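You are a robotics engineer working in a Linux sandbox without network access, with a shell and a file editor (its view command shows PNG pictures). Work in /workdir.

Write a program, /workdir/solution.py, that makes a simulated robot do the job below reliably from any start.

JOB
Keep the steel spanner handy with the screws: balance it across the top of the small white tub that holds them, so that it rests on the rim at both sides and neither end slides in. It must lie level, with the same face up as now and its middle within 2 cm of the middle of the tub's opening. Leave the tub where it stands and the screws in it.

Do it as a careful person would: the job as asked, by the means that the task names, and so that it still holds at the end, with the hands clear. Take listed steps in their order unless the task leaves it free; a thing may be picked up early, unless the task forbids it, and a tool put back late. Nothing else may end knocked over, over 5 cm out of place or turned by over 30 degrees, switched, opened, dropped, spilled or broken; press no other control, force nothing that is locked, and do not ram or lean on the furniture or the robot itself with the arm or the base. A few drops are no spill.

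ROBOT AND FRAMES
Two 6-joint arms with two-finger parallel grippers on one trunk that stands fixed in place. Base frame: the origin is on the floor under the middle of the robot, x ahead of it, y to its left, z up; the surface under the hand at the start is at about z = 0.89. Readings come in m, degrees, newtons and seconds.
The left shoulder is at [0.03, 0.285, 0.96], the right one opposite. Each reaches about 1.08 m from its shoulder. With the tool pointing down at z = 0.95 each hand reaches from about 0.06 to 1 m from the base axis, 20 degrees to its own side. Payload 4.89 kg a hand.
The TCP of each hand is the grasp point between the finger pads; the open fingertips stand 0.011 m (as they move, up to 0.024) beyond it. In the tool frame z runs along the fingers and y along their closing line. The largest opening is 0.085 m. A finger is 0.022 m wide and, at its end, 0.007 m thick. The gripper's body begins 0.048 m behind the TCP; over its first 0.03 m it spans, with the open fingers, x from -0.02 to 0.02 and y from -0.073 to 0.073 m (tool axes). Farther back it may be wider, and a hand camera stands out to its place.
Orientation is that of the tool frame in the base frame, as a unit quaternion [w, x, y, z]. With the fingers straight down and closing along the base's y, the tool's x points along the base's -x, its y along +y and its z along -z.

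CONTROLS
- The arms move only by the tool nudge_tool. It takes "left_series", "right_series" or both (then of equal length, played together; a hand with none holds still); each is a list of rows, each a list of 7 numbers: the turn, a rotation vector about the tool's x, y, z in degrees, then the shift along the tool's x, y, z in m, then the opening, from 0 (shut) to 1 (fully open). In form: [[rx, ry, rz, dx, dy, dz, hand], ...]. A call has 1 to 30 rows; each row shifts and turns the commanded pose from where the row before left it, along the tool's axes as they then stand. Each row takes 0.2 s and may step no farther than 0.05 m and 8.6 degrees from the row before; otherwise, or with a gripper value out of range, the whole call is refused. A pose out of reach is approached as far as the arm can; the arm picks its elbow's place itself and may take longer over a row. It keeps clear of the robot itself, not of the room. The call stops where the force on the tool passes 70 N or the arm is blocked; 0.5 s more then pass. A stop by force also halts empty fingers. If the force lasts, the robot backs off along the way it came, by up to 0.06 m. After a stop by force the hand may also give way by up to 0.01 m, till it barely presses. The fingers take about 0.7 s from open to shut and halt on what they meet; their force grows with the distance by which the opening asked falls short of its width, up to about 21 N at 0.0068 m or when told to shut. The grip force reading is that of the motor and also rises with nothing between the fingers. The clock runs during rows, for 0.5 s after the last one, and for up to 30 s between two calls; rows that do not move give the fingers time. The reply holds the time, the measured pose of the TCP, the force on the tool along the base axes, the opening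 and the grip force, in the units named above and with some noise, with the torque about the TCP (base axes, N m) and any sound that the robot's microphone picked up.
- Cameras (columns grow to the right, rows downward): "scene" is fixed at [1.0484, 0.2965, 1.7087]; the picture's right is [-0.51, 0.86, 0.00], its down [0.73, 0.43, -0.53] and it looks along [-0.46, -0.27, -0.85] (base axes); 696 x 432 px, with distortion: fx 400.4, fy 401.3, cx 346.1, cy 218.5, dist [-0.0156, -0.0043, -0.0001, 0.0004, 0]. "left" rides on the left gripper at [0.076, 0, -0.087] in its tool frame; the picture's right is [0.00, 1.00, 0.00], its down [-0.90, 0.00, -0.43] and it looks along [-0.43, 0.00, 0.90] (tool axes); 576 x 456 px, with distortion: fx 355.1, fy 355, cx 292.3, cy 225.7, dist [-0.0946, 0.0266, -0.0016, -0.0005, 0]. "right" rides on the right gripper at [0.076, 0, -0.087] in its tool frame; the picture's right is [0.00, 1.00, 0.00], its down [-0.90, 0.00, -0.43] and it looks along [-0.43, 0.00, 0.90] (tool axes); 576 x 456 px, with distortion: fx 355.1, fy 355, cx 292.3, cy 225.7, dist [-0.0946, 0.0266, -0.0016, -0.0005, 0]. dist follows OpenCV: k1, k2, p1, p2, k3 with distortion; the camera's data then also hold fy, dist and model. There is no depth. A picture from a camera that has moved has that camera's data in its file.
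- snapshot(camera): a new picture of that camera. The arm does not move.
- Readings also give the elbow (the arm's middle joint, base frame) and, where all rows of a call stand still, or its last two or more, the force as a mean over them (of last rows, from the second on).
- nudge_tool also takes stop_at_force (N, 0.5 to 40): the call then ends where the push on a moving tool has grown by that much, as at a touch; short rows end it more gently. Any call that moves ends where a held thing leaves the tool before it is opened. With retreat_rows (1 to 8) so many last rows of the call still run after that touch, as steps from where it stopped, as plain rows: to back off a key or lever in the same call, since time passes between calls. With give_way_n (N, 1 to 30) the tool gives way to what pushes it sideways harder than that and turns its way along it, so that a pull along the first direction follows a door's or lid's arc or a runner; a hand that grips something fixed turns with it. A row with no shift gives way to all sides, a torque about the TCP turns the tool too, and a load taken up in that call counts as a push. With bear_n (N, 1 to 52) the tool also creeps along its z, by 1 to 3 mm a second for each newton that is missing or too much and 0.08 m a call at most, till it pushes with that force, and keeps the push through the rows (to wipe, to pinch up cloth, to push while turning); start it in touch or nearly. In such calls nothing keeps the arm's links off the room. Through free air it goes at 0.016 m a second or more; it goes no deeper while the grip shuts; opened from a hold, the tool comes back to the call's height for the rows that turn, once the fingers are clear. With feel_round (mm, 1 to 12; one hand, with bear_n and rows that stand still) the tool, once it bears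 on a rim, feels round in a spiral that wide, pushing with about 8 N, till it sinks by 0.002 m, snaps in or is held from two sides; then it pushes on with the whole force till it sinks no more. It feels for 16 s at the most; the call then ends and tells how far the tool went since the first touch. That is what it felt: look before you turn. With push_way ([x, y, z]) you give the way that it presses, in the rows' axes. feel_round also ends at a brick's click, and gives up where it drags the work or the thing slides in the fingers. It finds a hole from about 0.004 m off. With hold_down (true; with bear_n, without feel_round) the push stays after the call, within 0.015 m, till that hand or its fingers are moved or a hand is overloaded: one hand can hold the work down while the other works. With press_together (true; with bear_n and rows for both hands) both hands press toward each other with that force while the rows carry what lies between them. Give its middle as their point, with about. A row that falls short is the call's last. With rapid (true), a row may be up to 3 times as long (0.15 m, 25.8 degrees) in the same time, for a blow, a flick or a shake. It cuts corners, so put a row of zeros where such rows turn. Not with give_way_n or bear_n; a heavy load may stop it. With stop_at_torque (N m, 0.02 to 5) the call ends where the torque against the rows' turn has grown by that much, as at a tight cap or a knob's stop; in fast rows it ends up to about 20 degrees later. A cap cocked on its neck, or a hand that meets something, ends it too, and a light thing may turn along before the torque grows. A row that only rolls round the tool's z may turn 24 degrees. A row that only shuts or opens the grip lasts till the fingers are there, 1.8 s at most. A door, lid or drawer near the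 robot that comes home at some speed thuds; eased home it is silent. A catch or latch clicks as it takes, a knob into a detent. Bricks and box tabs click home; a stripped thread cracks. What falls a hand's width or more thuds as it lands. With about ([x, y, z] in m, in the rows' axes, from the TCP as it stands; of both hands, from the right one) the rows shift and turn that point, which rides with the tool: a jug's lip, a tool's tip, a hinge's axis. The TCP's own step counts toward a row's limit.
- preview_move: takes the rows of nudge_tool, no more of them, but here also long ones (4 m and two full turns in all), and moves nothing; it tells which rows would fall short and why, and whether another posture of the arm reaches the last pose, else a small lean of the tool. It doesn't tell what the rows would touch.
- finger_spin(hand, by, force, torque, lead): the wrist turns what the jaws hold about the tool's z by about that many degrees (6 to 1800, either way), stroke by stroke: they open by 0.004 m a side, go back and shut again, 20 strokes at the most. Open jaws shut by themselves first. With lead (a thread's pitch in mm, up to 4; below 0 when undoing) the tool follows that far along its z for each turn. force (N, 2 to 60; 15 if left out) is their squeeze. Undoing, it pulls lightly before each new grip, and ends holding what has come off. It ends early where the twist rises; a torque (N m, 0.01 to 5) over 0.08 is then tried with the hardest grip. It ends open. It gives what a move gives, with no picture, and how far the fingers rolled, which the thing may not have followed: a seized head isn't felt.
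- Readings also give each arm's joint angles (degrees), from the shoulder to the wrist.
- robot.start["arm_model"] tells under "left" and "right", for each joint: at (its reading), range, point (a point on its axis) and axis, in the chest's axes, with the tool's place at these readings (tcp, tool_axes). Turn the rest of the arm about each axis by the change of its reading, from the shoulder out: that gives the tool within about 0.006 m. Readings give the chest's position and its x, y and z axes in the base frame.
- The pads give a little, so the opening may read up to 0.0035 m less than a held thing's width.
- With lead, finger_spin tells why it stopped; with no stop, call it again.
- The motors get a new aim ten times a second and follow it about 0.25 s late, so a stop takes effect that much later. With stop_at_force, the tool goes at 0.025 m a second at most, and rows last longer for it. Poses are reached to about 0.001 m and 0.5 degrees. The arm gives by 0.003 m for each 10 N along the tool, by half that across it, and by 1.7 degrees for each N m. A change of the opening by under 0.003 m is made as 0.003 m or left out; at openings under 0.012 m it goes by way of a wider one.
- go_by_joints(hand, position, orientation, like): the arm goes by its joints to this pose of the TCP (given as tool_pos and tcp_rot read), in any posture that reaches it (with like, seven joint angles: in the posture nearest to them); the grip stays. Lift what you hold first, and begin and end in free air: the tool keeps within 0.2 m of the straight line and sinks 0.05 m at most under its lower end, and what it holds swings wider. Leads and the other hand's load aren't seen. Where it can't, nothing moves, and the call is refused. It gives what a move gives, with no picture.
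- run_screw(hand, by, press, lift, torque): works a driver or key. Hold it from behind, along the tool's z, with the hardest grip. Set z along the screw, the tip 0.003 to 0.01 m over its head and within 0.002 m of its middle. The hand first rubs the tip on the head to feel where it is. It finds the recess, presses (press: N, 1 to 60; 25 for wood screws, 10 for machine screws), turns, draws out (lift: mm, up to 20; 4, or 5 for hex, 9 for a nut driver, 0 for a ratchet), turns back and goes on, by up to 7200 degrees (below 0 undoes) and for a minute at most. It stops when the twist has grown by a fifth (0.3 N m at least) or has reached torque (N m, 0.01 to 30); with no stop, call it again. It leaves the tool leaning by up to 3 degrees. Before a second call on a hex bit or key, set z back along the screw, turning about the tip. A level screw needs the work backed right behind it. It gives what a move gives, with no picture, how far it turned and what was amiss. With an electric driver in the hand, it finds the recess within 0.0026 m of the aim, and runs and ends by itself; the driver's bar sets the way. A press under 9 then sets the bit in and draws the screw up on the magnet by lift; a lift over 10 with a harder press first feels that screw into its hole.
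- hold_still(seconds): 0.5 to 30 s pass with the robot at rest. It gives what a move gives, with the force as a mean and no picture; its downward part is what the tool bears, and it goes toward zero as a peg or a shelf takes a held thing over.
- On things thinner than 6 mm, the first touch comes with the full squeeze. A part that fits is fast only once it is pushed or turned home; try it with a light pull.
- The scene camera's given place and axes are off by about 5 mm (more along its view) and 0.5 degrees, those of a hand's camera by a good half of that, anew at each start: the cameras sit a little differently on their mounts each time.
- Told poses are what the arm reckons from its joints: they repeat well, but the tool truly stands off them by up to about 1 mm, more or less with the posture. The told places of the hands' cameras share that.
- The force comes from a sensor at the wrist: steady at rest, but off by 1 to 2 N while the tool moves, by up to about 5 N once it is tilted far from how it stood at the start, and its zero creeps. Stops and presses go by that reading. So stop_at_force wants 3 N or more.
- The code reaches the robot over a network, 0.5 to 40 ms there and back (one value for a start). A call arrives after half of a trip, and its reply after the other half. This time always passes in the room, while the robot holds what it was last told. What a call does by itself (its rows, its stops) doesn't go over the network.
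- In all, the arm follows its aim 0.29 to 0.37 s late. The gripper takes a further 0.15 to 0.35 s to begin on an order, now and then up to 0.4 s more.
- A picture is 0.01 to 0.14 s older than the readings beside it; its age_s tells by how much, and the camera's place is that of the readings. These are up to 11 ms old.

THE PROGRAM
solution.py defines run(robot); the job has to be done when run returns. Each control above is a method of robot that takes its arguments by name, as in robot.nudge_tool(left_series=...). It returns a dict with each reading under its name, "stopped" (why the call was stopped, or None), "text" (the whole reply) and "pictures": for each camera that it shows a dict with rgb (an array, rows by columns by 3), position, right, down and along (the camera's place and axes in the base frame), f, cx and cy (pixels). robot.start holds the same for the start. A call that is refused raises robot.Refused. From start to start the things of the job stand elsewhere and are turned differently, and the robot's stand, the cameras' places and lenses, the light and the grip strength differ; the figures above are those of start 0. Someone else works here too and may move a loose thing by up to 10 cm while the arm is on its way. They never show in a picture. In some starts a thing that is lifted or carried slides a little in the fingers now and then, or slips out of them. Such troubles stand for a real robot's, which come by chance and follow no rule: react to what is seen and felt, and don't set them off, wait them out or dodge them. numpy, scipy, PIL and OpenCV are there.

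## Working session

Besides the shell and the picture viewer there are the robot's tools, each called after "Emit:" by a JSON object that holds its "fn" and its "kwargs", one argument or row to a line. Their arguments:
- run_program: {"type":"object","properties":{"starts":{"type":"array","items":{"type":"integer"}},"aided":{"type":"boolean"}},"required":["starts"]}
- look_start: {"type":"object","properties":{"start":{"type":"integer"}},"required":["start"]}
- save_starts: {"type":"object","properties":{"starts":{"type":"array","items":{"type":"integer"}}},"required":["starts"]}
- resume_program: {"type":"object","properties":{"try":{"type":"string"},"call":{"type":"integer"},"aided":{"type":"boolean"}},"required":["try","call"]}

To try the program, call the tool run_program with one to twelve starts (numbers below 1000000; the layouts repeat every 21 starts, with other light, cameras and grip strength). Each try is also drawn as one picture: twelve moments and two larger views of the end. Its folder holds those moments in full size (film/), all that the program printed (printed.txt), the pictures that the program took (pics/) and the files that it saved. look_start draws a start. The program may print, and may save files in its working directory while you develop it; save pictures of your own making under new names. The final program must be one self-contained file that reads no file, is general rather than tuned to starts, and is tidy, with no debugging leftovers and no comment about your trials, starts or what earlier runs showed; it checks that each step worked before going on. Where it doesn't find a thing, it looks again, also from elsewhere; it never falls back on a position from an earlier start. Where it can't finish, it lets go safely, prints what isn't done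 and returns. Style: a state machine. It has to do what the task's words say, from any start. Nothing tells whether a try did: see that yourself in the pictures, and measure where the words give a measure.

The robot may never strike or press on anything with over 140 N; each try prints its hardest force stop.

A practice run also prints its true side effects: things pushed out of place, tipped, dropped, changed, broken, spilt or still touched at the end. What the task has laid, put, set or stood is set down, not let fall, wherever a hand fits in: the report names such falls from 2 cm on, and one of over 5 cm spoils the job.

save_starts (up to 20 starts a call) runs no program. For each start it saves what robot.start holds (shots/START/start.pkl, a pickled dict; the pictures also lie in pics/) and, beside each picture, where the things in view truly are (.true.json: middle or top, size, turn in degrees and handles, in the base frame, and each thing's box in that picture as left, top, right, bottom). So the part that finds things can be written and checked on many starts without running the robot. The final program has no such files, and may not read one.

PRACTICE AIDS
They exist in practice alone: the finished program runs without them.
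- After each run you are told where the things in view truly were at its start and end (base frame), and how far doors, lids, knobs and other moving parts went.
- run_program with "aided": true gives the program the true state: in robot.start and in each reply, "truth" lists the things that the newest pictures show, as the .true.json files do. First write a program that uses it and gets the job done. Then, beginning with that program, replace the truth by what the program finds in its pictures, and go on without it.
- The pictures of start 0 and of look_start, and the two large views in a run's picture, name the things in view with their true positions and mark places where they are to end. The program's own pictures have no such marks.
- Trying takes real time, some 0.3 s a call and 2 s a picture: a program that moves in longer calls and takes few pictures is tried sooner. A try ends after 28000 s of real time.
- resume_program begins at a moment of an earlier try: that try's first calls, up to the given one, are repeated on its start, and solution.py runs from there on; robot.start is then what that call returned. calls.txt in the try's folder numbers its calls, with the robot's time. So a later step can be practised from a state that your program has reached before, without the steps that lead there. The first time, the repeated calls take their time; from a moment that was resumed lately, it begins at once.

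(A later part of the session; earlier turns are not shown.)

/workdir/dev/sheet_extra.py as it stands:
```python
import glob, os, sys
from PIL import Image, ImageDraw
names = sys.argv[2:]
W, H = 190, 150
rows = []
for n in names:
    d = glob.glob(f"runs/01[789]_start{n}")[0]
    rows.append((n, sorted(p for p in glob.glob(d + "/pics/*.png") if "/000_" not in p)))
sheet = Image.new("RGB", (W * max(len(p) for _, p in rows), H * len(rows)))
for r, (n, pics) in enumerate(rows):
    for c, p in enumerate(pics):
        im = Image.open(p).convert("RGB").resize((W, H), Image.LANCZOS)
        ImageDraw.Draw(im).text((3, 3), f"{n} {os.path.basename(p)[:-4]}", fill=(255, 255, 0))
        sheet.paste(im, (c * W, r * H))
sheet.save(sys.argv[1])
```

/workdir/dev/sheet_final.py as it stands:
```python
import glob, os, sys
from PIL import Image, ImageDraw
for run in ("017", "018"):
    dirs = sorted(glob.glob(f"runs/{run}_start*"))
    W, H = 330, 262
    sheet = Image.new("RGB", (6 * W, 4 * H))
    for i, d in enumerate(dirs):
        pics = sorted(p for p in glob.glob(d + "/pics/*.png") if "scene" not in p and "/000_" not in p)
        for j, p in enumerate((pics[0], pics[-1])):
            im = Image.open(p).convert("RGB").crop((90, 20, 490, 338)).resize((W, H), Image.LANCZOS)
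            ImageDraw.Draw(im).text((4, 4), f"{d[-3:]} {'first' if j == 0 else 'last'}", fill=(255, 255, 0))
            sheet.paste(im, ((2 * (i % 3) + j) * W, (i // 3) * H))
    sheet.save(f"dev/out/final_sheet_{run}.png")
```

View /workdir/dev/out/extra_a.png

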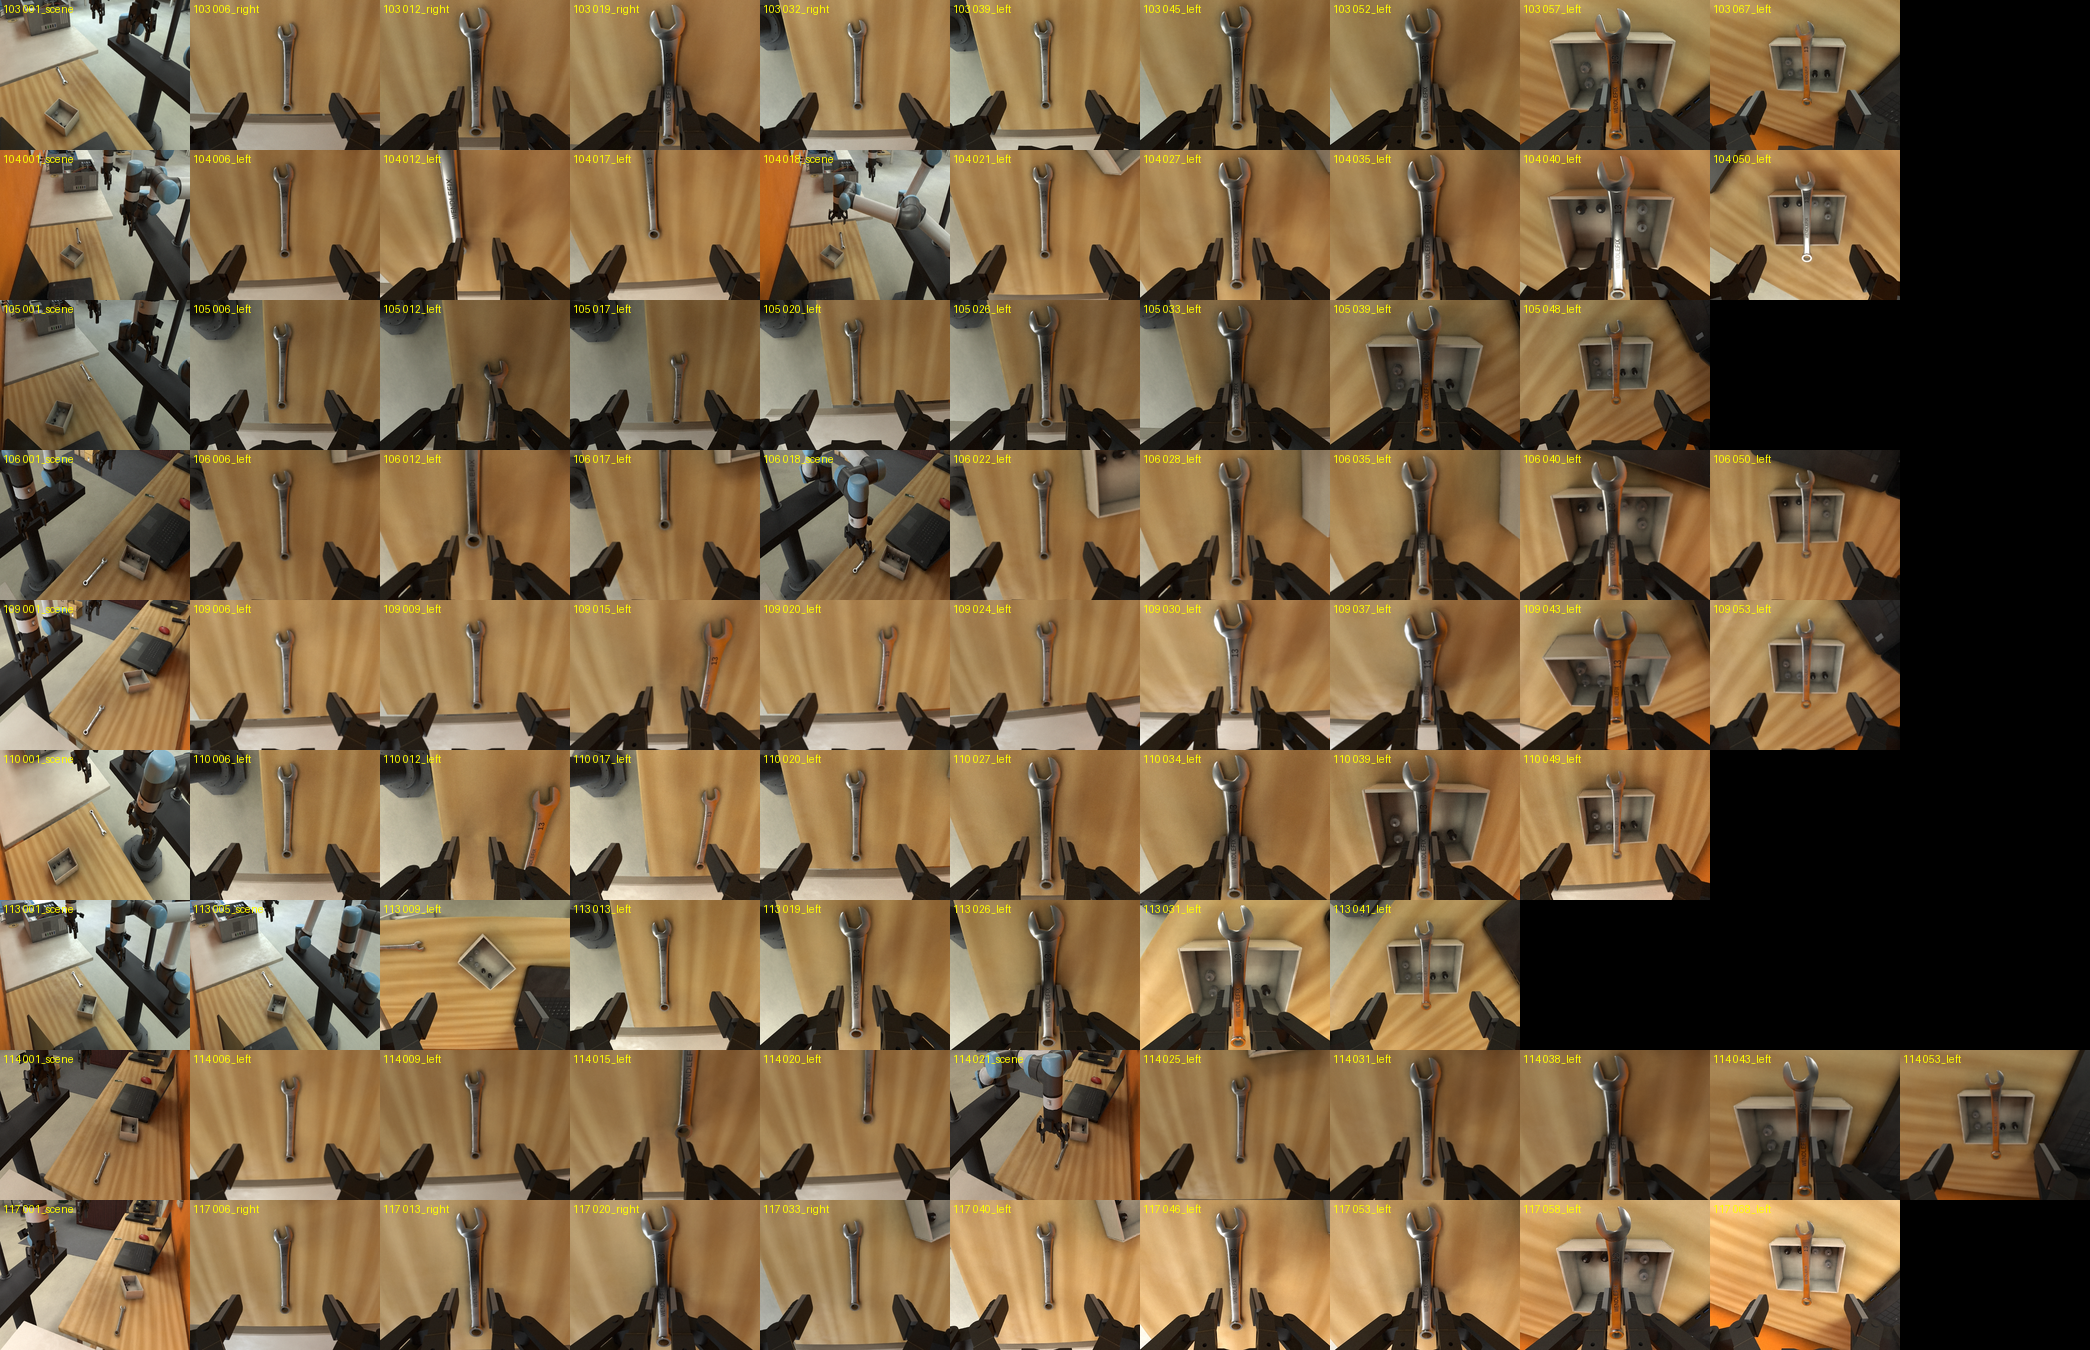

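Emit:
{"fn": "run_program", "kwargs": {
  "starts": [124,125,126,127,128,129,130,131,132,133,134,135],
  "aided": false
}}

```text
start 124: the program ran to its end; ended at 144 s after 97 calls; force stops 0; side effects: none; picture: runs/019_start124/film.png
truly, at the start (base frame, m): spanner middle [0.835, -0.136, 0.894], turned 90.0 degrees; screw tub middle [0.928, 0.152, 0.912], turned 117.0 degrees
truly, at the end (base frame, m): spanner middle [0.929, 0.151, 0.937], turned -152.0 degrees; screw tub middle [0.928, 0.152, 0.912], turned 117.0 degrees
truly, parts that move: first pine bench laptop power button slides from 0 (shut) to 2 (open) mm: -0 at the start, -0 to -0 on the way, -0 at the end; first pine bench laptop lid turns from 0 (shut) to 130 (open) degrees: 108 at the start, 108 to 108 on the way, 108 at the end
set_aside: stopped in row 5 (right hand): the held thing left the tool; the commanded pose is now the measured one
set_aside: stopped in row 5 (right hand): the held thing left the tool; the commanded pose is now the measured one
carry: stopped in row 6 (left hand): the held thing left the tool; the commanded pose is now the measured one
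Done: the spanner lies across the tub, 0 mm from its middle.

start 125: the program ran to its end; ended at 106 s after 72 calls; force stops 0; side effects: none; picture: runs/019_start125/film.png
truly, at the start (base frame, m): spanner middle [0.773, -0.121, 0.894], turned 90.0 degrees; screw tub middle [0.836, 0.09, 0.912], turned 134.0 degrees; thumbscrew middle [0.825, 0.137, 0.902], turned 134.0 degrees; thumbscrew middle [0.845, 0.12, 0.902], turned 134.0 degrees; thumbscrew middle [0.865, 0.098, 0.902], turned 132.0 degrees; laptop middle [0.87, 0.45, 0.899], turned -93.0 degrees; thumbscrew middle [0.882, 0.079, 0.902], turned 132.0 degrees; first pine bench laptop power button middle [0.956, 0.27, 0.909], slid to -0.0 (shut 0.0, open 0.002)
truly, at the end (base frame, m): spanner middle [0.835, 0.09, 0.937], turned 45.0 degrees; screw tub middle [0.836, 0.09, 0.912], turned 134.0 degrees
truly, parts that move: first pine bench laptop power button slides from 0 (shut) to 2 (open) mm: -0 at the start, -0 to -0 on the way, -0 at the end; first pine bench laptop lid turns from 0 (shut) to 130 (open) degrees: 108 at the start, 108 to 108 on the way, 108 at the end
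lift: stopped in row 5 (left hand): the held thing left the tool; the commanded pose is now the measured one
lift: stopped in row 5 (left hand): the held thing left the tool; the commanded pose is now the measured one
Done: the spanner lies across the tub, 0 mm from its middle.

start 126: the program ran to its end; ended at 48 s after 29 calls; force stops 0; side effects: none; picture: runs/019_start126/film.png
truly, at the start (base frame, m): spanner middle [0.622, -0.147, 0.894], turned 90.0 degrees; screw tub middle [0.888, 0.108, 0.912], turned 49.0 degrees
truly, at the end (base frame, m): spanner middle [0.887, 0.106, 0.937], turned 139.0 degrees; screw tub middle [0.888, 0.108, 0.912], turned 49.0 degrees
truly, parts that move: first pine bench laptop power button slides from 0 (shut) to 2 (open) mm: -0 at the start, -0 to -0 on the way, -0 at the end; first pine bench laptop lid turns from 0 (shut) to 130 (open) degrees: 108 at the start, 108 to 108 on the way, 108 at the end
Done: the spanner lies across the tub, 1 mm from its middle.

start 127: the program ran to its end; ended at 72 s after 42 calls; force stops 0; side effects: none; picture: runs/019_start127/film.png
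truly, at the start (base frame, m): spanner middle [0.768, 0.012, 0.894], turned 90.0 degrees; screw tub middle [0.898, 0.172, 0.912], turned -167.0 degrees; thumbscrew middle [0.852, 0.188, 0.902], turned -167.0 degrees; thumbscrew middle [0.878, 0.195, 0.902], turned -168.0 degrees
truly, at the end (base frame, m): spanner middle [0.897, 0.171, 0.937], turned 103.0 degrees; screw tub middle [0.898, 0.172, 0.912], turned -168.0 degrees
truly, parts that move: first pine bench laptop power button slides from 0 (shut) to 2 (open) mm: -0 at the start, -0 to -0 on the way, -0 at the end; first pine bench laptop lid turns from 0 (shut) to 130 (open) degrees: 108 at the start, 108 to 108 on the way, 108 at the end
Done: the spanner lies across the tub, 1 mm from its middle.

start 128: the program ran to its end; ended at 45 s after 29 calls; force stops 0; side effects: none; picture: runs/019_start128/film.png
truly, at the start (base frame, m): spanner middle [0.669, -0.012, 0.894], turned 90.0 degrees; screw tub middle [0.806, 0.056, 0.912], turned 177.0 degrees; thumbscrew middle [0.766, 0.083, 0.902], turned 177.0 degrees; thumbscrew middle [0.792, 0.084, 0.902], turned 177.0 degrees; thumbscrew middle [0.822, 0.082, 0.902], turned 175.0 degrees; thumbscrew middle [0.847, 0.08, 0.902], turned 175.0 degrees; thumbscrew middle [0.848, 0.053, 0.902], turned -180.0 degrees
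truly, at the end (base frame, m): spanner middle [0.804, 0.055, 0.937], turned 87.0 degrees; screw tub middle [0.806, 0.056, 0.912], turned 177.0 degrees
truly, parts that move: first pine bench laptop power button slides from 0 (shut) to 2 (open) mm: -0 at the start, -0 to -0 on the way, -0 at the end; first pine bench laptop lid turns from 0 (shut) to 130 (open) degrees: 108 at the start, 108 to 108 on the way, 108 at the end
Done: the spanner lies across the tub, 1 mm from its middle.

start 129: the program ran to its end; ended at 56 s after 29 calls; force stops 0; side effects: none; picture: runs/019_start129/film.png
truly, at the start (base frame, m): spanner middle [0.651, -0.034, 0.894], turned 90.0 degrees; screw tub middle [0.86, 0.148, 0.912], turned 116.0 degrees; thumbscrew middle [0.865, 0.196, 0.902], turned 116.0 degrees; thumbscrew middle [0.878, 0.173, 0.902], turned 115.0 degrees; thumbscrew middle [0.878, 0.11, 0.902], turned 119.0 degrees; thumbscrew middle [0.89, 0.146, 0.902], turned 114.0 degrees; thumbscrew middle [0.901, 0.123, 0.902], turned 114.0 degrees
truly, at the end (base frame, m): spanner middle [0.861, 0.147, 0.937], turned -154.0 degrees; screw tub middle [0.86, 0.148, 0.912], turned 116.0 degrees
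truly, parts that move: first pine bench laptop power button slides from 0 (shut) to 2 (open) mm: -0 at the start, -0 to -0 on the way, -0 at the end; first pine bench laptop lid turns from 0 (shut) to 130 (open) degrees: 108 at the start, 108 to 108 on the way, 108 at the end
Done: the spanner lies across the tub, 1 mm from its middle.

start 130: the program ran to its end; ended at 128 s after 96 calls; force stops 0; side effects: none; picture: runs/019_start130/film.png
truly, at the start (base frame, m): spanner middle [0.754, -0.131, 0.894], turned 90.0 degrees; screw tub middle [0.849, 0.18, 0.912], turned 45.0 degrees; thumbscrew middle [0.818, 0.151, 0.902], turned 48.0 degrees; thumbscrew middle [0.839, 0.134, 0.902], turned 43.0 degrees; thumbscrew middle [0.857, 0.151, 0.902], turned 42.0 degrees
truly, at the end (base frame, m): spanner middle [0.848, 0.178, 0.937], turned 134.0 degrees; screw tub middle [0.849, 0.18, 0.912], turned 44.0 degrees
truly, parts that move: first pine bench laptop power button slides from 0 (shut) to 2 (open) mm: -0 at the start, -0 to -0 on the way, -0 at the end; first pine bench laptop lid turns from 0 (shut) to 130 (open) degrees: 108 at the start, 108 to 108 on the way, 108 at the end
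lift: stopped in row 5 (left hand): the held thing left the tool; the commanded pose is now the measured one
carry: stopped in row 13 (left hand): the held thing left the tool; the commanded pose is now the measured one
Done: the spanner lies across the tub, 2 mm from its middle.

start 131: the program ran to its end; ended at 132 s after 83 calls; force stops 0; side effects: none; picture: runs/019_start131/film.png
truly, at the start (base frame, m): spanner middle [0.582, -0.096, 0.894], turned 90.0 degrees; screw tub middle [0.865, 0.008, 0.912], turned 2.0 degrees; thumbscrew middle [0.881, -0.019, 0.902], turned 1.0 degrees; thumbscrew middle [0.907, -0.016, 0.902], turned 2.0 degrees
truly, at the end (base frame, m): spanner middle [0.864, 0.007, 0.937], turned 92.0 degrees; screw tub middle [0.865, 0.008, 0.912], turned 2.0 degrees
truly, parts that move: first pine bench laptop power button slides from 0 (shut) to 2 (open) mm: -0 at the start, -0 to -0 on the way, -0 at the end
lift: stopped in row 5 (left hand): the held thing left the tool; the commanded pose is now the measured one
carry: stopped in row 13 (left hand): the held thing left the tool; the commanded pose is now the measured one
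Done: the spanner lies across the tub, 1 mm from its middle.

start 132: the program ran to its end; ended at 75 s after 51 calls; force stops 0; side effects: none; picture: runs/019_start132/film.png
truly, at the start (base frame, m): spanner middle [0.695, -0.077, 0.894], turned 90.0 degrees; screw tub middle [0.882, 0.02, 0.912], turned 170.0 degrees
truly, at the end (base frame, m): spanner middle [0.881, 0.02, 0.937], turned 81.0 degrees; screw tub middle [0.882, 0.02, 0.912], turned 170.0 degrees
truly, parts that move: first pine bench laptop power button slides from 0 (shut) to 2 (open) mm: -0 at the start, -0 to -0 on the way, -0 at the end
lift: stopped in row 5 (left hand): the held thing left the tool; the commanded pose is now the measured one
Done: the spanner lies across the tub, 0 mm from its middle.

start 133: the program ran to its end; ended at 50 s after 29 calls; force stops 0; side effects: none; picture: runs/019_start133/film.png
truly, at the start (base frame, m): spanner middle [0.706, -0.243, 0.894], turned 90.0 degrees; screw tub middle [0.794, 0.082, 0.912], turned 100.0 degrees; thumbscrew middle [0.812, 0.127, 0.902], turned 100.0 degrees; thumbscrew middle [0.818, 0.101, 0.902], turned 99.0 degrees; thumbscrew middle [0.8, 0.04, 0.902], turned 103.0 degrees; thumbscrew middle [0.823, 0.072, 0.902], turned 98.0 degrees; thumbscrew middle [0.826, 0.047, 0.902], turned 98.0 degrees
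truly, at the end (base frame, m): spanner middle [0.795, 0.082, 0.937], turned -170.0 degrees; screw tub middle [0.794, 0.082, 0.912], turned 100.0 degrees
truly, parts that move: first pine bench laptop power button slides from 0 (shut) to 2 (open) mm: -0 at the start, -0 to -0 on the way, -0 at the end; first pine bench laptop lid turns from 0 (shut) to 130 (open) degrees: 108 at the start, 108 to 108 on the way, 108 at the end
Done: the spanner lies across the tub, 1 mm from its middle.

start 134: the program ran to its end; ended at 53 s after 29 calls; force stops 0; side effects: none; picture: runs/019_start134/film.png
truly, at the start (base frame, m): spanner middle [0.616, -0.092, 0.894], turned 90.0 degrees; screw tub middle [0.665, 0.179, 0.912], turned 46.0 degrees; thumbscrew middle [0.635, 0.15, 0.902], turned 49.0 degrees; thumbscrew middle [0.656, 0.132, 0.902], turned 44.0 degrees; thumbscrew middle [0.674, 0.15, 0.902], turned 43.0 degrees; thumbscrew middle [0.695, 0.171, 0.902], turned 45.0 degrees; thumbscrew middle [0.712, 0.191, 0.902], turned 46.0 degrees
truly, at the end (base frame, m): spanner middle [0.665, 0.178, 0.937], turned 137.0 degrees; screw tub middle [0.665, 0.179, 0.912], turned 46.0 degrees; thumbscrew middle [0.635, 0.15, 0.902], turned 49.0 degrees; thumbscrew middle [0.674, 0.15, 0.902], turned 43.0 degrees; thumbscrew middle [0.712, 0.191, 0.902], turned 46.0 degrees; thumbscrew middle [0.695, 0.171, 0.902], turned 45.0 degrees; thumbscrew middle [0.656, 0.132, 0.902], turned 44.0 degrees
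Done: the spanner lies across the tub, 2 mm from its middle.

start 135: the program ran to its end; ended at 64 s after 29 calls; force stops 0; side effects: none; picture: runs/019_start135/film.png
truly, at the start (base frame, m): spanner middle [0.773, -0.136, 0.894], turned 90.0 degrees; screw tub middle [0.842, 0.134, 0.912], turned 100.0 degrees; thumbscrew middle [0.86, 0.179, 0.902], turned 100.0 degrees; thumbscrew middle [0.866, 0.153, 0.902], turned 100.0 degrees; laptop middle [0.82, 0.45, 0.899], turned -93.0 degrees; thumbscrew middle [0.849, 0.092, 0.902], turned 103.0 degrees; thumbscrew middle [0.871, 0.124, 0.902], turned 98.0 degrees; first pine bench laptop power button middle [0.906, 0.27, 0.909], slid to -0.0 (shut 0.0, open 0.002); thumbscrew middle [0.874, 0.099, 0.902], turned 98.0 degrees
truly, at the end (base frame, m): spanner middle [0.842, 0.132, 0.937], turned -169.0 degrees; screw tub middle [0.842, 0.134, 0.912], turned 100.0 degrees
truly, parts that move: first pine bench laptop power button slides from 0 (shut) to 2 (open) mm: -0 at the start, -0 to -0 on the way, -0 at the end; first pine bench laptop lid turns from 0 (shut) to 130 (open) degrees: 108 at the start, 108 to 108 on the way, 108 at the end
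Done: the spanner lies across the tub, 1 mm from its middle.
```

```bash
cd /workdir; sed -n 352,850p solution.py
```

```text
        cells = np.round((outline.points @ rot.T)[:, :2] / cell).astype(int) + pad
        tangents = outline.tangents @ rot.T
        normals = np.round(np.arctan2(-tangents[:, 0], tangents[:, 1]) * ways / (2 * np.pi))
        sums = np.zeros((len(sizes), rows, columns), np.uint16)
        for i, j, way, part in np.c_[cells, normals.astype(int), outline.parts].tolist():
            sums[part] += layers[way][i:i + rows, j:j + columns]
        score = sums.prod(0, dtype=np.float32)
        best_yaw[score > best] = yaw
        best = np.maximum(best, score)
    best = (best / sizes.prod()) ** (1 / len(sizes))
    peaks = np.argwhere(best >= cv2.dilate(best, np.ones((5, 5))))
    peaks = peaks[np.argsort(-best[tuple(peaks.T)])[:count]]
    return [Sighting(Pose(grid[i, j], plane.rot @ turn(best_yaw[i, j])), float(best[i, j]))
            for i, j in peaks]


def outline_score(view, outline, pose, hidden=0.3):
    """From 0 to 1, how well the picture shows every part of the outline at this pose.

    hidden is what a part counts for that the picture cannot show.
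    """
    pixels, normals, seen = view.trace(pose.apply(outline.points), outline.tangents @ pose.rot.T)
    reach = max(0.0005 / view.pixel_size(pose.pos), 0.5)
    clear = view.edges(pixels, normals, np.linspace(-reach, reach, 3), outline.signed)[1].max(-1)
    weights = np.where(seen, 1.0, 0.15)[:, None] * outline.members
    parts = np.where(seen, clear, hidden) @ weights / weights.sum(0)
    return float(np.exp(np.log(parts + 1e-3).mean()) * min(seen.mean() / 0.45, 1))


def fit_outline(views, outline, guess, height_play=0.005, pitch_play=1.0, roll_play=0.5):
    """Pull the outline onto the nearest edges. The plays tell how far the guess may be off."""
    plays = np.array([0.02, 0.02, height_play, *np.radians([roll_play, pitch_play, 10])])

    def posed(change):
        swing = Rotation.from_rotvec(change[3:]).as_matrix()
        return Pose(guess.pos + change[:3], guess.rot @ swing)

    change = np.zeros(6)
    for slack in (0.004, 0.003, 0.002, 0.0015, 0.001, 0.001):
        pose = posed(change)
        nudged = np.array([posed(change + 1e-4 * axis).apply(outline.points) for axis in np.eye(6)])
        slopes, misses = [np.diag(1 / plays)], [-change / plays]
        for view in views:
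            pixels, normals, seen = view.trace(pose.apply(outline.points),
                                               outline.tangents @ pose.rot.T)
            reach = max(slack / view.pixel_size(pose.pos), 1.2)
            offsets = np.linspace(-1.5 * reach, 1.5 * reach, 41)
            strength, clear = view.edges(pixels, normals, offsets, outline.signed)
            crest = np.zeros(strength.shape, bool)
            crest[:, 1:-1] = strength[:, 1:-1] >= np.maximum(strength[:, :-2], strength[:, 2:])
            merit = crest * clear * np.sqrt(strength) * np.exp(-0.5 * (offsets / reach) ** 2)
            pick = merit.argmax(1)
            miss = offsets[pick]
            trust = seen * (crest * clear)[np.arange(len(pick)), pick]
            weight = np.sqrt(trust / (1 + (2 * miss / reach) ** 2)) / 2
            slope = ((view.project(nudged)[0] - pixels) * normals).sum(-1).T / 1e-4
            slopes.append(slope * weight[:, None])
            misses.append(miss * weight)
        change = change + np.linalg.lstsq(np.vstack(slopes), np.hstack(misses), rcond=None)[0]
    return posed(change)


def fitted(view, outline, guesses, face=1, hidden=0.3, **plays):
    poses = [fit_outline([view], outline, guess.pose, **plays) for guess in guesses]
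    return [Sighting(pose, outline_score(view, outline, pose, hidden), face) for pose in poses]


def best_of(sightings, count):
    return sorted(sightings, key=lambda sighting: -sighting.score)[:count]


def convincing(sightings, least):
    best = best_of(sightings, 1)
    return best[0] if best and best[0].score >= least else None


def search_area(near, z):
    """Plane and half size of the search: around a known pose, or all that the arms can reach."""
    if near is None:
        return level(0.75, 0.0, z), (0.35, 0.5)
    return level(*near.pos[:2], z), (0.14, 0.14)


def find_tub(view, near=None):
    guesses = sweep(view, RIM, *search_area(near, RIM_Z), range(0, 180, 3), 8)
    if near is not None:
        guesses.append(Sighting(near, 1.0))
        for z in (RIM_Z - 0.006, RIM_Z + 0.006):
            guesses += sweep(view, RIM, *search_area(near, z), range(0, 180, 3), 3)
    sightings = []
    for guess in guesses:
        outline = tub_outline(guess.pose.inverse().apply(view.eye))
        sightings += fitted(view, outline, [guess], pitch_play=0.3, roll_play=0.3)
    return convincing(sightings, TUB_SCORE)


def spanners_on_desk(view, tub, near, face):
    """Sightings on the desk; those without bare desk on both sides count for less."""
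    beside = [(x, y, -SHAFT_OVER_DESK)
              for x in np.linspace(-0.08, 0.045, 11) for y in (-0.019, 0.019)]
    count = 4 if near else 12
    guesses = sweep(view, SPANNER[face], *search_area(near, LYING_Z), range(0, 360, 3), count)
    for sighting in fitted(view, SPANNER[face], guesses, face):
        if tub is not None:
            points = sighting.pose.apply(beside)
            bare, seen = view.bare_desk(points, tub)
            seen &= beyond_rim(points, tub)[0] > 0.03
            share = ((bare & seen).sum() + 1) / (seen.sum() + 1)
            sighting = replace(sighting, score=sighting.score * min(0.25 + share, 1))
        yield sighting


def spanners_on_rim(view, tub, face):
    plane = tub.shifted(SHAFT_OVER_RIM * UP)
    guesses = sweep(view, SPANNER[face], plane, TUB_HALF, range(0, 360, 3), 3)
    return fitted(view, SPANNER[face], guesses, face)


def spanners_leaning(view, tub, face):
    """Sightings that rest on one side of the rim, with an end down in the tub or on the desk."""
    yaws = [yaw for yaw in range(0, 360, 3) if abs(yaw % 180 - 90) >= 30]
    guesses = []
    for side, sign, slope in itertools.product(range(4), (1, -1), (13, 16, 19, 22, 25, 29, 34, 40)):
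        edge = Pose(turn(90 * side) @ [TUB_HALF[side % 2] - TUB_WALL / 2, 0, SHAFT_OVER_RIM],
                    turn(90 * side, sign * slope))
        plane = tub @ edge @ level(sign * 0.04, 0, 0)
        guesses += sweep(view, SPANNER[face], plane, (0.046, 0.09), yaws, 1)
    return fitted(view, SPANNER[face], best_of(guesses, 12), face, pitch_play=4, roll_play=4)


def find_spanner(view, tub, near=None, not_at=()):
    view, sightings = view.past(tub), []
    for face in SPANNER:
        sightings += spanners_on_desk(view, tub, near, face)
    if tub is not None and (near is None or near.gap(tub) < 0.25):
        for face in SPANNER:
            sightings += spanners_on_rim(view, tub, face)
        if not convincing(sightings, SURE_SCORE):
            for face in SPANNER:
                sightings += spanners_leaning(view, tub, face)
    return convincing([sighting for sighting in sightings
                       if all(sighting.pose.gap(place) > 0.03 for place in not_at)], SPANNER_SCORE)


def find_spanner_at(view, tub, expected, face):
    """The spanner where it is expected, give or take a slide along it or a dip of one end."""
    view, guesses = view.past(tub), []
    for pitch in range(-24, 25, 3):
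        plane = Pose(expected.pos, expected.rot @ turn(pitch=pitch))
        guesses += sweep(view, SPANNER[face], plane, (0.04, 0.008), (-3, 0, 3), 1)
    guesses = [Sighting(expected, 1.0), *best_of(guesses, 5)]
    sightings = fitted(view, SPANNER[face], guesses, face,
                       hidden=0.6, height_play=0.003, pitch_play=4)
    return convincing(sightings, SPANNER_SCORE)


def spanner_in_depth(views, tub, guess, face):
    """The spanner's pose from several views, given its pose as the first of them shows it."""
    views = [view.past(tub) for view in views]
    outline, ray = SPANNER[face], guess.pos - views[0].eye
    sightings = []
    for farther, pitch, roll in itertools.product((0.94, 1, 1.06), (-6, 0, 6), (-15, 0, 15)):
        start = Pose(views[0].eye + farther * ray, guess.rot @ turn(0, pitch, roll))
        pose = fit_outline(views, outline, start, height_play=0.01, pitch_play=8, roll_play=10)
        score = np.mean([outline_score(view, outline, pose) for view in views])
        sightings.append(Sighting(pose, score))
    return best_of(sightings, 1)[0].pose


# ---------------------------------------------------------------------------------------------
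# Arms
# ---------------------------------------------------------------------------------------------

class Interrupted(Exception):
    """A move through free air did not get there."""


def pointing_down(yaw):
    return turn(yaw, 0, 180)


class Arm:
    def __init__(self, robot, hand, readings):
        self.robot, self.hand, self.readings = robot, hand, readings
        self.side = 1 if hand == "left" else -1
        self.aim = self.pose
        self.opening = FULL_OPENING
        self.height_error = 0.0             # by how much its camera sees things too high
        self.rest = Pose(np.array([0.42, 0.42 * self.side, 1.15]), pointing_down(180))

        model = robot.start["arm_model"][hand]
        point, hinge = np.array(model["point"]), np.array(model["axis"][1])
        tcp, tool_z = np.array(model["tcp"]), np.array(model["axis"][6])
        self.shoulder = point[0] + robot.start["chest position"]
        self.hand_length = abs((tcp - point[5]) @ tool_z)
        wrist = tcp - ((tcp - point[5]) @ tool_z) * tool_z
        self.wrist_aside = (wrist - point[0]) @ hinge
        links = np.diff([point[1], point[3], point[4], wrist], axis=0)
        upper_arm, forearm, self.wrist_link = np.linalg.norm(np.cross(links, hinge), axis=1)
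        self.stretch = upper_arm + forearm

    @property
    def pose(self):
        w, x, y, z = self.readings[f"{self.hand}_tcp_rot"]
        return Pose(np.array(self.readings[f"{self.hand}_tool_pos"], float),
                    Rotation.from_quat([x, y, z, w]).as_matrix())

    @property
    def width(self):
        return self.readings[f"{self.hand}_grip_width"]

    @property
    def holding(self):
        return self.opening == 0 and 0.002 < self.width < 0.035

    def posture(self, pose):
        """For a tool pose: the stretch to spare (m), the arm's heading and the wrist's twist."""
        wrist = pose.pos - self.hand_length * pose.rot[:, 2] - self.shoulder
        aside = np.clip(self.wrist_aside / np.hypot(wrist[0], wrist[1]), -1, 1)
        heading = np.arctan2(wrist[1], wrist[0]) - np.arcsin(aside)
        hinge = np.array([-np.sin(heading), np.cos(heading), 0])
        hinge_x, hinge_y, _ = hinge @ pose.rot
        twist = np.arctan2(hinge_x, hinge_y)
        outward = pose.rot @ [-np.cos(twist), np.sin(twist), 0]
        span = np.linalg.norm(wrist - self.wrist_link * outward - self.wrist_aside * hinge)
        return self.stretch - span, np.degrees(heading), -np.degrees(twist)

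    def reaches(self, pose, spare=0.005):
        stretch, _, twist = self.posture(pose)
        return stretch >= spare and abs(twist) <= 165

    def leaned_into_reach(self, pose, pivot):
        """The pose, swung about the pivot toward the shoulder as far as it takes to reach it."""
        hinge = np.cross(pose.pos - self.shoulder, UP)
        for lean in np.radians(np.arange(0, 41, 2)):
            swing = Rotation.from_rotvec(lean * hinge / np.linalg.norm(hinge)).as_matrix()
            leaned = Pose(pivot + swing @ (pose.pos - pivot), swing @ pose.rot)
            if self.posture(leaned)[0] >= 0.005:
                break
        return leaned

    def play(self, rows, **options):
        """Run rows of turn and shift; tells why they were stopped, if they were."""
        rows = [[*map(float, row), self.opening / FULL_OPENING] for row in rows]
        stopped = None
        while rows and not stopped:
            reply = self.robot.nudge_tool(**{f"{self.hand}_series": rows[:30]}, **options)
            self.readings.update(reply)
            rows, stopped = rows[30:], reply["stopped"]
        return stopped

    def follow(self, targets, step, **options):
        """Go through the poses in straight lines, by step (m) a row; tells what stopped it."""
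        rows, last = [], self.aim
        for target in targets:
            start = last
            count = int(max(np.linalg.norm(target.pos - start.pos) / step,
                            start.angle(target) / min(8, 500 * step))) + 1
            for i in range(count):
                pose = start.toward(target, (i + 1) / count)
                row = last.inverse() @ pose
                rows.append([*Rotation.from_matrix(row.rot).as_rotvec(degrees=True), *row.pos])
                last = pose
        stopped = self.play(rows, **options)
        if not stopped and (np.linalg.norm(self.pose.pos - last.pos) > 0.006
                            or self.pose.angle(last) > 3):
            stopped = "the hand fell short"
        self.aim = self.pose if stopped else last
        return stopped

    def move(self, *targets, step=0.02):
        stopped = self.follow(targets, step)
        if stopped:
            raise Interrupted(stopped)

    def travel(self, target, step=0.035):
        """Like move, but the hand turns the way that keeps the wrist off its stops."""
        _, headings, twists = np.array([self.posture(self.aim), self.posture(target)]).T
        by = []
        if abs(np.diff(headings + twists)[0]) > 150:
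            halfway = turn(np.diff(headings + twists)[0] / 2) @ self.aim.rot
            by = [Pose((self.aim.pos + target.pos) / 2, halfway)]
        self.move(*by, target, step=step)

    def feel(self, target, step=0.001, force=TOUCH_FORCE):
        """Creep toward the pose; tells whether something was touched on the way."""
        return bool(self.follow([target], step, stop_at_force=force))

    def set_opening(self, width):
        self.opening = width
        self.play([[0] * 6] * 3)

    def rise(self, z):
        """Straight up until the TCP is at least at z, leaning where the reach ends."""
        if self.aim.pos[2] < z - 0.002:
            above = self.aim.at_height(z)
            tips = above.apply([0, 0, fingertip_reach(self.width)])
            self.move(self.leaned_into_reach(above, tips))

    def park(self):
        if np.linalg.norm(self.aim.pos - self.rest.pos) > 0.02:
            self.rise(RIM_Z + 0.07)
            self.travel(self.rest)

    def look(self):
        """A picture from the hand's camera, once the arm and the fingers have come to rest."""
        self.play([[0] * 6] * 2)
        picture = self.robot.snapshot(camera=self.hand)["pictures"][self.hand]
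        return View(picture, self.pose, self.width, self.height_error)


# ---------------------------------------------------------------------------------------------
# Planning
# ---------------------------------------------------------------------------------------------

@dataclass(frozen=True)
class Grip:
    """How the hand takes the spanner: across it, by its edges."""

    facing: int = 0         # 0 with the hand's camera over the open end, 180 over the ring
    lean: float = 0         # of the hand along the spanner, in degrees
    roll: float = 0         # of the hand about the spanner, from upright
    shift: float = 0        # from the spanner's middle toward its open end
    shallow: bool = False   # whether the fingertips stay above the rim that the spanner lies on

    @property
    def width(self):
        return float(np.interp(self.shift, [-0.0775, -0.05, 0.02, 0.035, 0.045, 0.073],
                               [0.02, SHAFT_WIDTH, SHAFT_WIDTH, 0.0155, 0.018, 0.03]))

    @property
    def opening(self):
        return self.width + 2 * FINGER_ROOM

    def cost(self, spanner):
        """How awkward it is; fingers that meet the shaft aslant may turn it onto its edge."""
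        aslant = self.roll - np.sign(spanner.roll) * max(abs(spanner.roll) - 7, 0)
        return (0.4 * bool(self.facing) + (self.lean / 10) ** 2 + (aslant / 6) ** 2
                + abs(self.shift) / 0.012 + 2 * self.shallow)

    def closed_on(self, spanner):
        """The spanner's pose once the fingers have closed on both of its edges."""
        if on_desk(spanner):
            return Pose(spanner.pos, turn(spanner.yaw)).at_height(LYING_Z)
        return Pose(spanner.pos, turn(spanner.yaw, spanner.pitch, self.roll))

    def tool(self, spanner):
        """The tool's pose; its fingertips reach farther past a shaft that has nothing under it."""
        spanner = self.closed_on(spanner)
        rot = spanner.rot @ turn(pitch=self.lean) @ pointing_down(self.facing)
        corner = FINGER_HALF_WIDTH * abs(np.sin(np.radians(self.lean)))
        tips = spanner.apply([self.shift, 0, 0])
        if on_desk(spanner):
            tips[2] = DESK_Z + corner
        elif self.shallow:
            tips[2] = RIM_Z + corner + 0.0003
        else:
            tips -= 0.007 * spanner.rot[:, 2]
        return Pose(tips - fingertip_reach(self.width) * rot[:, 2], rot)

    def fits(self, spanner, tub):
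        """Whether the fingers have room beside the tub's walls, or over them."""
        if self.shallow:
            return on_rim(spanner) and abs(self.lean) <= 4 and self.roll == 0
        tool = self.tool(spanner)
        return abs(tool.pitch) <= 32 and fingers_clear(tool, self.opening, tub)


# (shift, shallow) of the grips, from the best to the last resort.
GRIP_PLACES = [*((shift, False) for shift in (0, 0.01, -0.01, 0.02, -0.02)), (0, True),
               *((shift, False) for shift in (0.035, -0.035, 0.045, -0.05, 0.073, -0.0775))]
GRIP_LEANS = (0, 4, -4, 8, -8, 12, -12, 16, -16, 21, -21, 26, -26)
GRIP_ROLLS = (0, 8, -8, 16, -16)
FARTHEST_LAYING_SHIFT = 0.028

# Poses of the spanner across the tub, in the tub's axes, from the plainest to the most awkward.
LAYS = sorted((((skew / 9) ** 2 + (roll / 9) ** 2 + (shift / 0.005) ** 2,
                Pose(np.array([shift, 0, SHAFT_OVER_RIM]), turn(yaw + skew, 0, roll)))
               for yaw in (90, -90) for skew in (0, 8, -8, 16, -16) for shift in (0, 0.005, -0.005)
               for roll in range(-27, 28, 3)), key=lambda lay: lay[0])


def on_desk(spanner):
    return spanner.pos[2] < DESK_Z + 0.02 and abs(spanner.pitch) < 7


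def on_rim(spanner):
    return (abs(spanner.pos[2] - RIM_Z - SHAFT_OVER_RIM) < 0.008
            and abs(spanner.pitch) < LEVEL_TOLERANCE and abs(spanner.roll) < 10)


def well_laid(spanner, tub):
    """Whether it lies level on the rim, in the middle, with both ends well beyond the rim."""
    local = tub.inverse() @ spanner
    ends = local.apply([(SPANNER_HALF, 0, 0), (-SPANNER_HALF, 0, 0)])[:, :2]
    return bool(on_rim(spanner) and spanner.gap(tub) < MIDDLE_TOLERANCE
                and (abs(ends) - TUB_HALF).max(1).min() > 0.02)


def fingers_clear(tool, opening, tub):
    tip = fingertip_reach(opening)
    hull = [(x, side * (opening / 2 + share * thickness), tip - up)
            for up, thickness in ((0, 0.007), (0.012, 0.013), (0.028, 0.015), (0.044, 0.022))
            for x in np.linspace(-FINGER_HALF_WIDTH, FINGER_HALF_WIDTH, 4)
            for share in (0, 0.35, 0.7, 1) for side in (1, -1)]
    outside, height = beyond_rim(tool.apply(hull), tub)
    return not np.any((abs(outside + TUB_WALL / 2) < 0.006) & (height < 0.003))


def twist_cost(arm, tool):
    """A far twisted wrist puts the hand's camera out toward whatever stands behind the work."""
    return (max(abs(arm.posture(tool)[2]) - 110, 0) / 40) ** 2


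def possible_picks(arms, spanner, tub, misses):
    """(cost, arm, grip) for each way to take the spanner, as near its middle as the tub allows.

    misses counts the failed grips by (facing, shift); those that failed twice are left out.
    """
    picks = []
    rolls = (0,) if on_desk(spanner) else GRIP_ROLLS
    for facing, lean, roll in itertools.product((0, 180), GRIP_LEANS, rolls):
        grips = (Grip(facing, lean, roll, shift, shallow) for shift, shallow in GRIP_PLACES
                 if misses[facing, shift] < 2)
        grip = next((grip for grip in grips if grip.fits(spanner, tub)), None)
        if grip is None:
            continue
        tool = grip.tool(spanner)
        lifted = tool.shifted(clearing_lift(spanner, tub) * UP)
        picks += [(grip.cost(spanner) + twist_cost(arm, tool), arm, grip)
                  for arm in arms if arm.reaches(lifted, 0.007)]
    return sorted(picks, key=lambda pick: pick[0])


def clearing_lift(spanner, tub):
    """How far the spanner has to rise for its lower end to pass over the rim."""
    lower_end = spanner.pos[2] - SPANNER_HALF * abs(spanner.rot[2, 0])
    return tub.pos[2] + CARRY_OVER_RIM - lower_end


def plan_lay(arm, tool, spanner, tub, spare=0.005, limit=np.inf):
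    """(cost, tool pose) of the best way to lay the spanner, held as now, across the tub."""
    grasp, twist = spanner.inverse() @ tool, arm.posture(tool)[2]
    tub = Pose(tub.pos, turn(tub.yaw))
    best = None
    for cost, lay in LAYS:
        if cost >= limit:
            break
        target = tub @ lay @ grasp
        if arm.reaches(target.shifted(CARRY_OVER_RIM * UP), spare):
            cost += twist_cost(arm, target) + ((arm.posture(target)[2] - twist) / 120) ** 2
            if cost < limit:
                limit, best = cost, (cost, target)
    return best


def plan_pick(picks, spanner, tub):
    """(cost, arm, grip) of the best among the picks that can also lay the spanner."""
    best, limit = None, np.inf
    for cost, arm, grip in picks:
        if cost < limit and abs(grip.shift) < FARTHEST_LAYING_SHIFT:
            lay = plan_lay(arm, grip.tool(spanner), grip.closed_on(spanner), tub,
                           spare=0.012, limit=limit - cost)
            if lay:
                limit = cost + lay[0]
                best = limit, arm, grip
    return best


def free_places(overview, left_by, near, tub):
    """Poses for the spanner on bare desk and well clear of the tub, the nearest first.

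    left_by is where the spanner itself lay when the overview was taken.
    """
    footprint = np.array([(x, y, -SHAFT_OVER_DESK) for x in np.linspace(-0.1, 0.1, 21)
                          for y in np.linspace(-0.035, 0.035, 7)])
    steps = np.arange(-0.3, 0.31, 0.02)
    ways = sorted(itertools.product(steps, steps, (0, 30, -30, 60, -60, 90)),
                  key=lambda way: np.hypot(way[0], way[1]) + abs(way[2]) / 600)
    for dx, dy, swing in ways:
        place = Pose(near.pos + [dx, dy, 0], turn(near.yaw + swing)).at_height(LYING_Z)
        points = place.apply(footprint)
        if beyond_rim(points, tub)[0].min() > 0.02:
            vacated = (abs(left_by.inverse().apply(points)[:, :2]) < [0.1, 0.025]).all(1)
            if (overview.bare_desk(points, tub)[0] | vacated).mean() > 0.97:
                yield place


# ---------------------------------------------------------------------------------------------
# The job
# ---------------------------------------------------------------------------------------------

class Job:
    """Each state is a method that does one step, checks it, and returns the next state."""

    MOST_VISITS = {"survey": 6, "plan": 30, "grasp": 12, "align": 24, "set_aside": 8, "regroup": 12}

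    def __init__(self, robot):
        self.robot = robot
```

```bash
cd /workdir; md5sum solution.py dev/final_v1.py; sed -i 's/for run in ("017", "018"):/for run in sys.argv[1:]:/' dev/sheet_final.py; python3 dev/sheet_final.py 019; python3 dev/sheet_extra.py dev/out/extra_b.png 124 125 127 130 131 132; grep -c "left the tool" runs/01[789]_start*/printed.txt | grep -v ":0"
```

```text
902716afa0e7f169a4d29ee060bcad6a  solution.py
902716afa0e7f169a4d29ee060bcad6a  dev/final_v1.py
runs/017_start102/printed.txt:2
runs/017_start111/printed.txt:1
runs/018_start112/printed.txt:1
runs/019_start124/printed.txt:3
runs/019_start125/printed.txt:2
runs/019_start130/printed.txt:2
runs/019_start131/printed.txt:2
runs/019_start132/printed.txt:1
```

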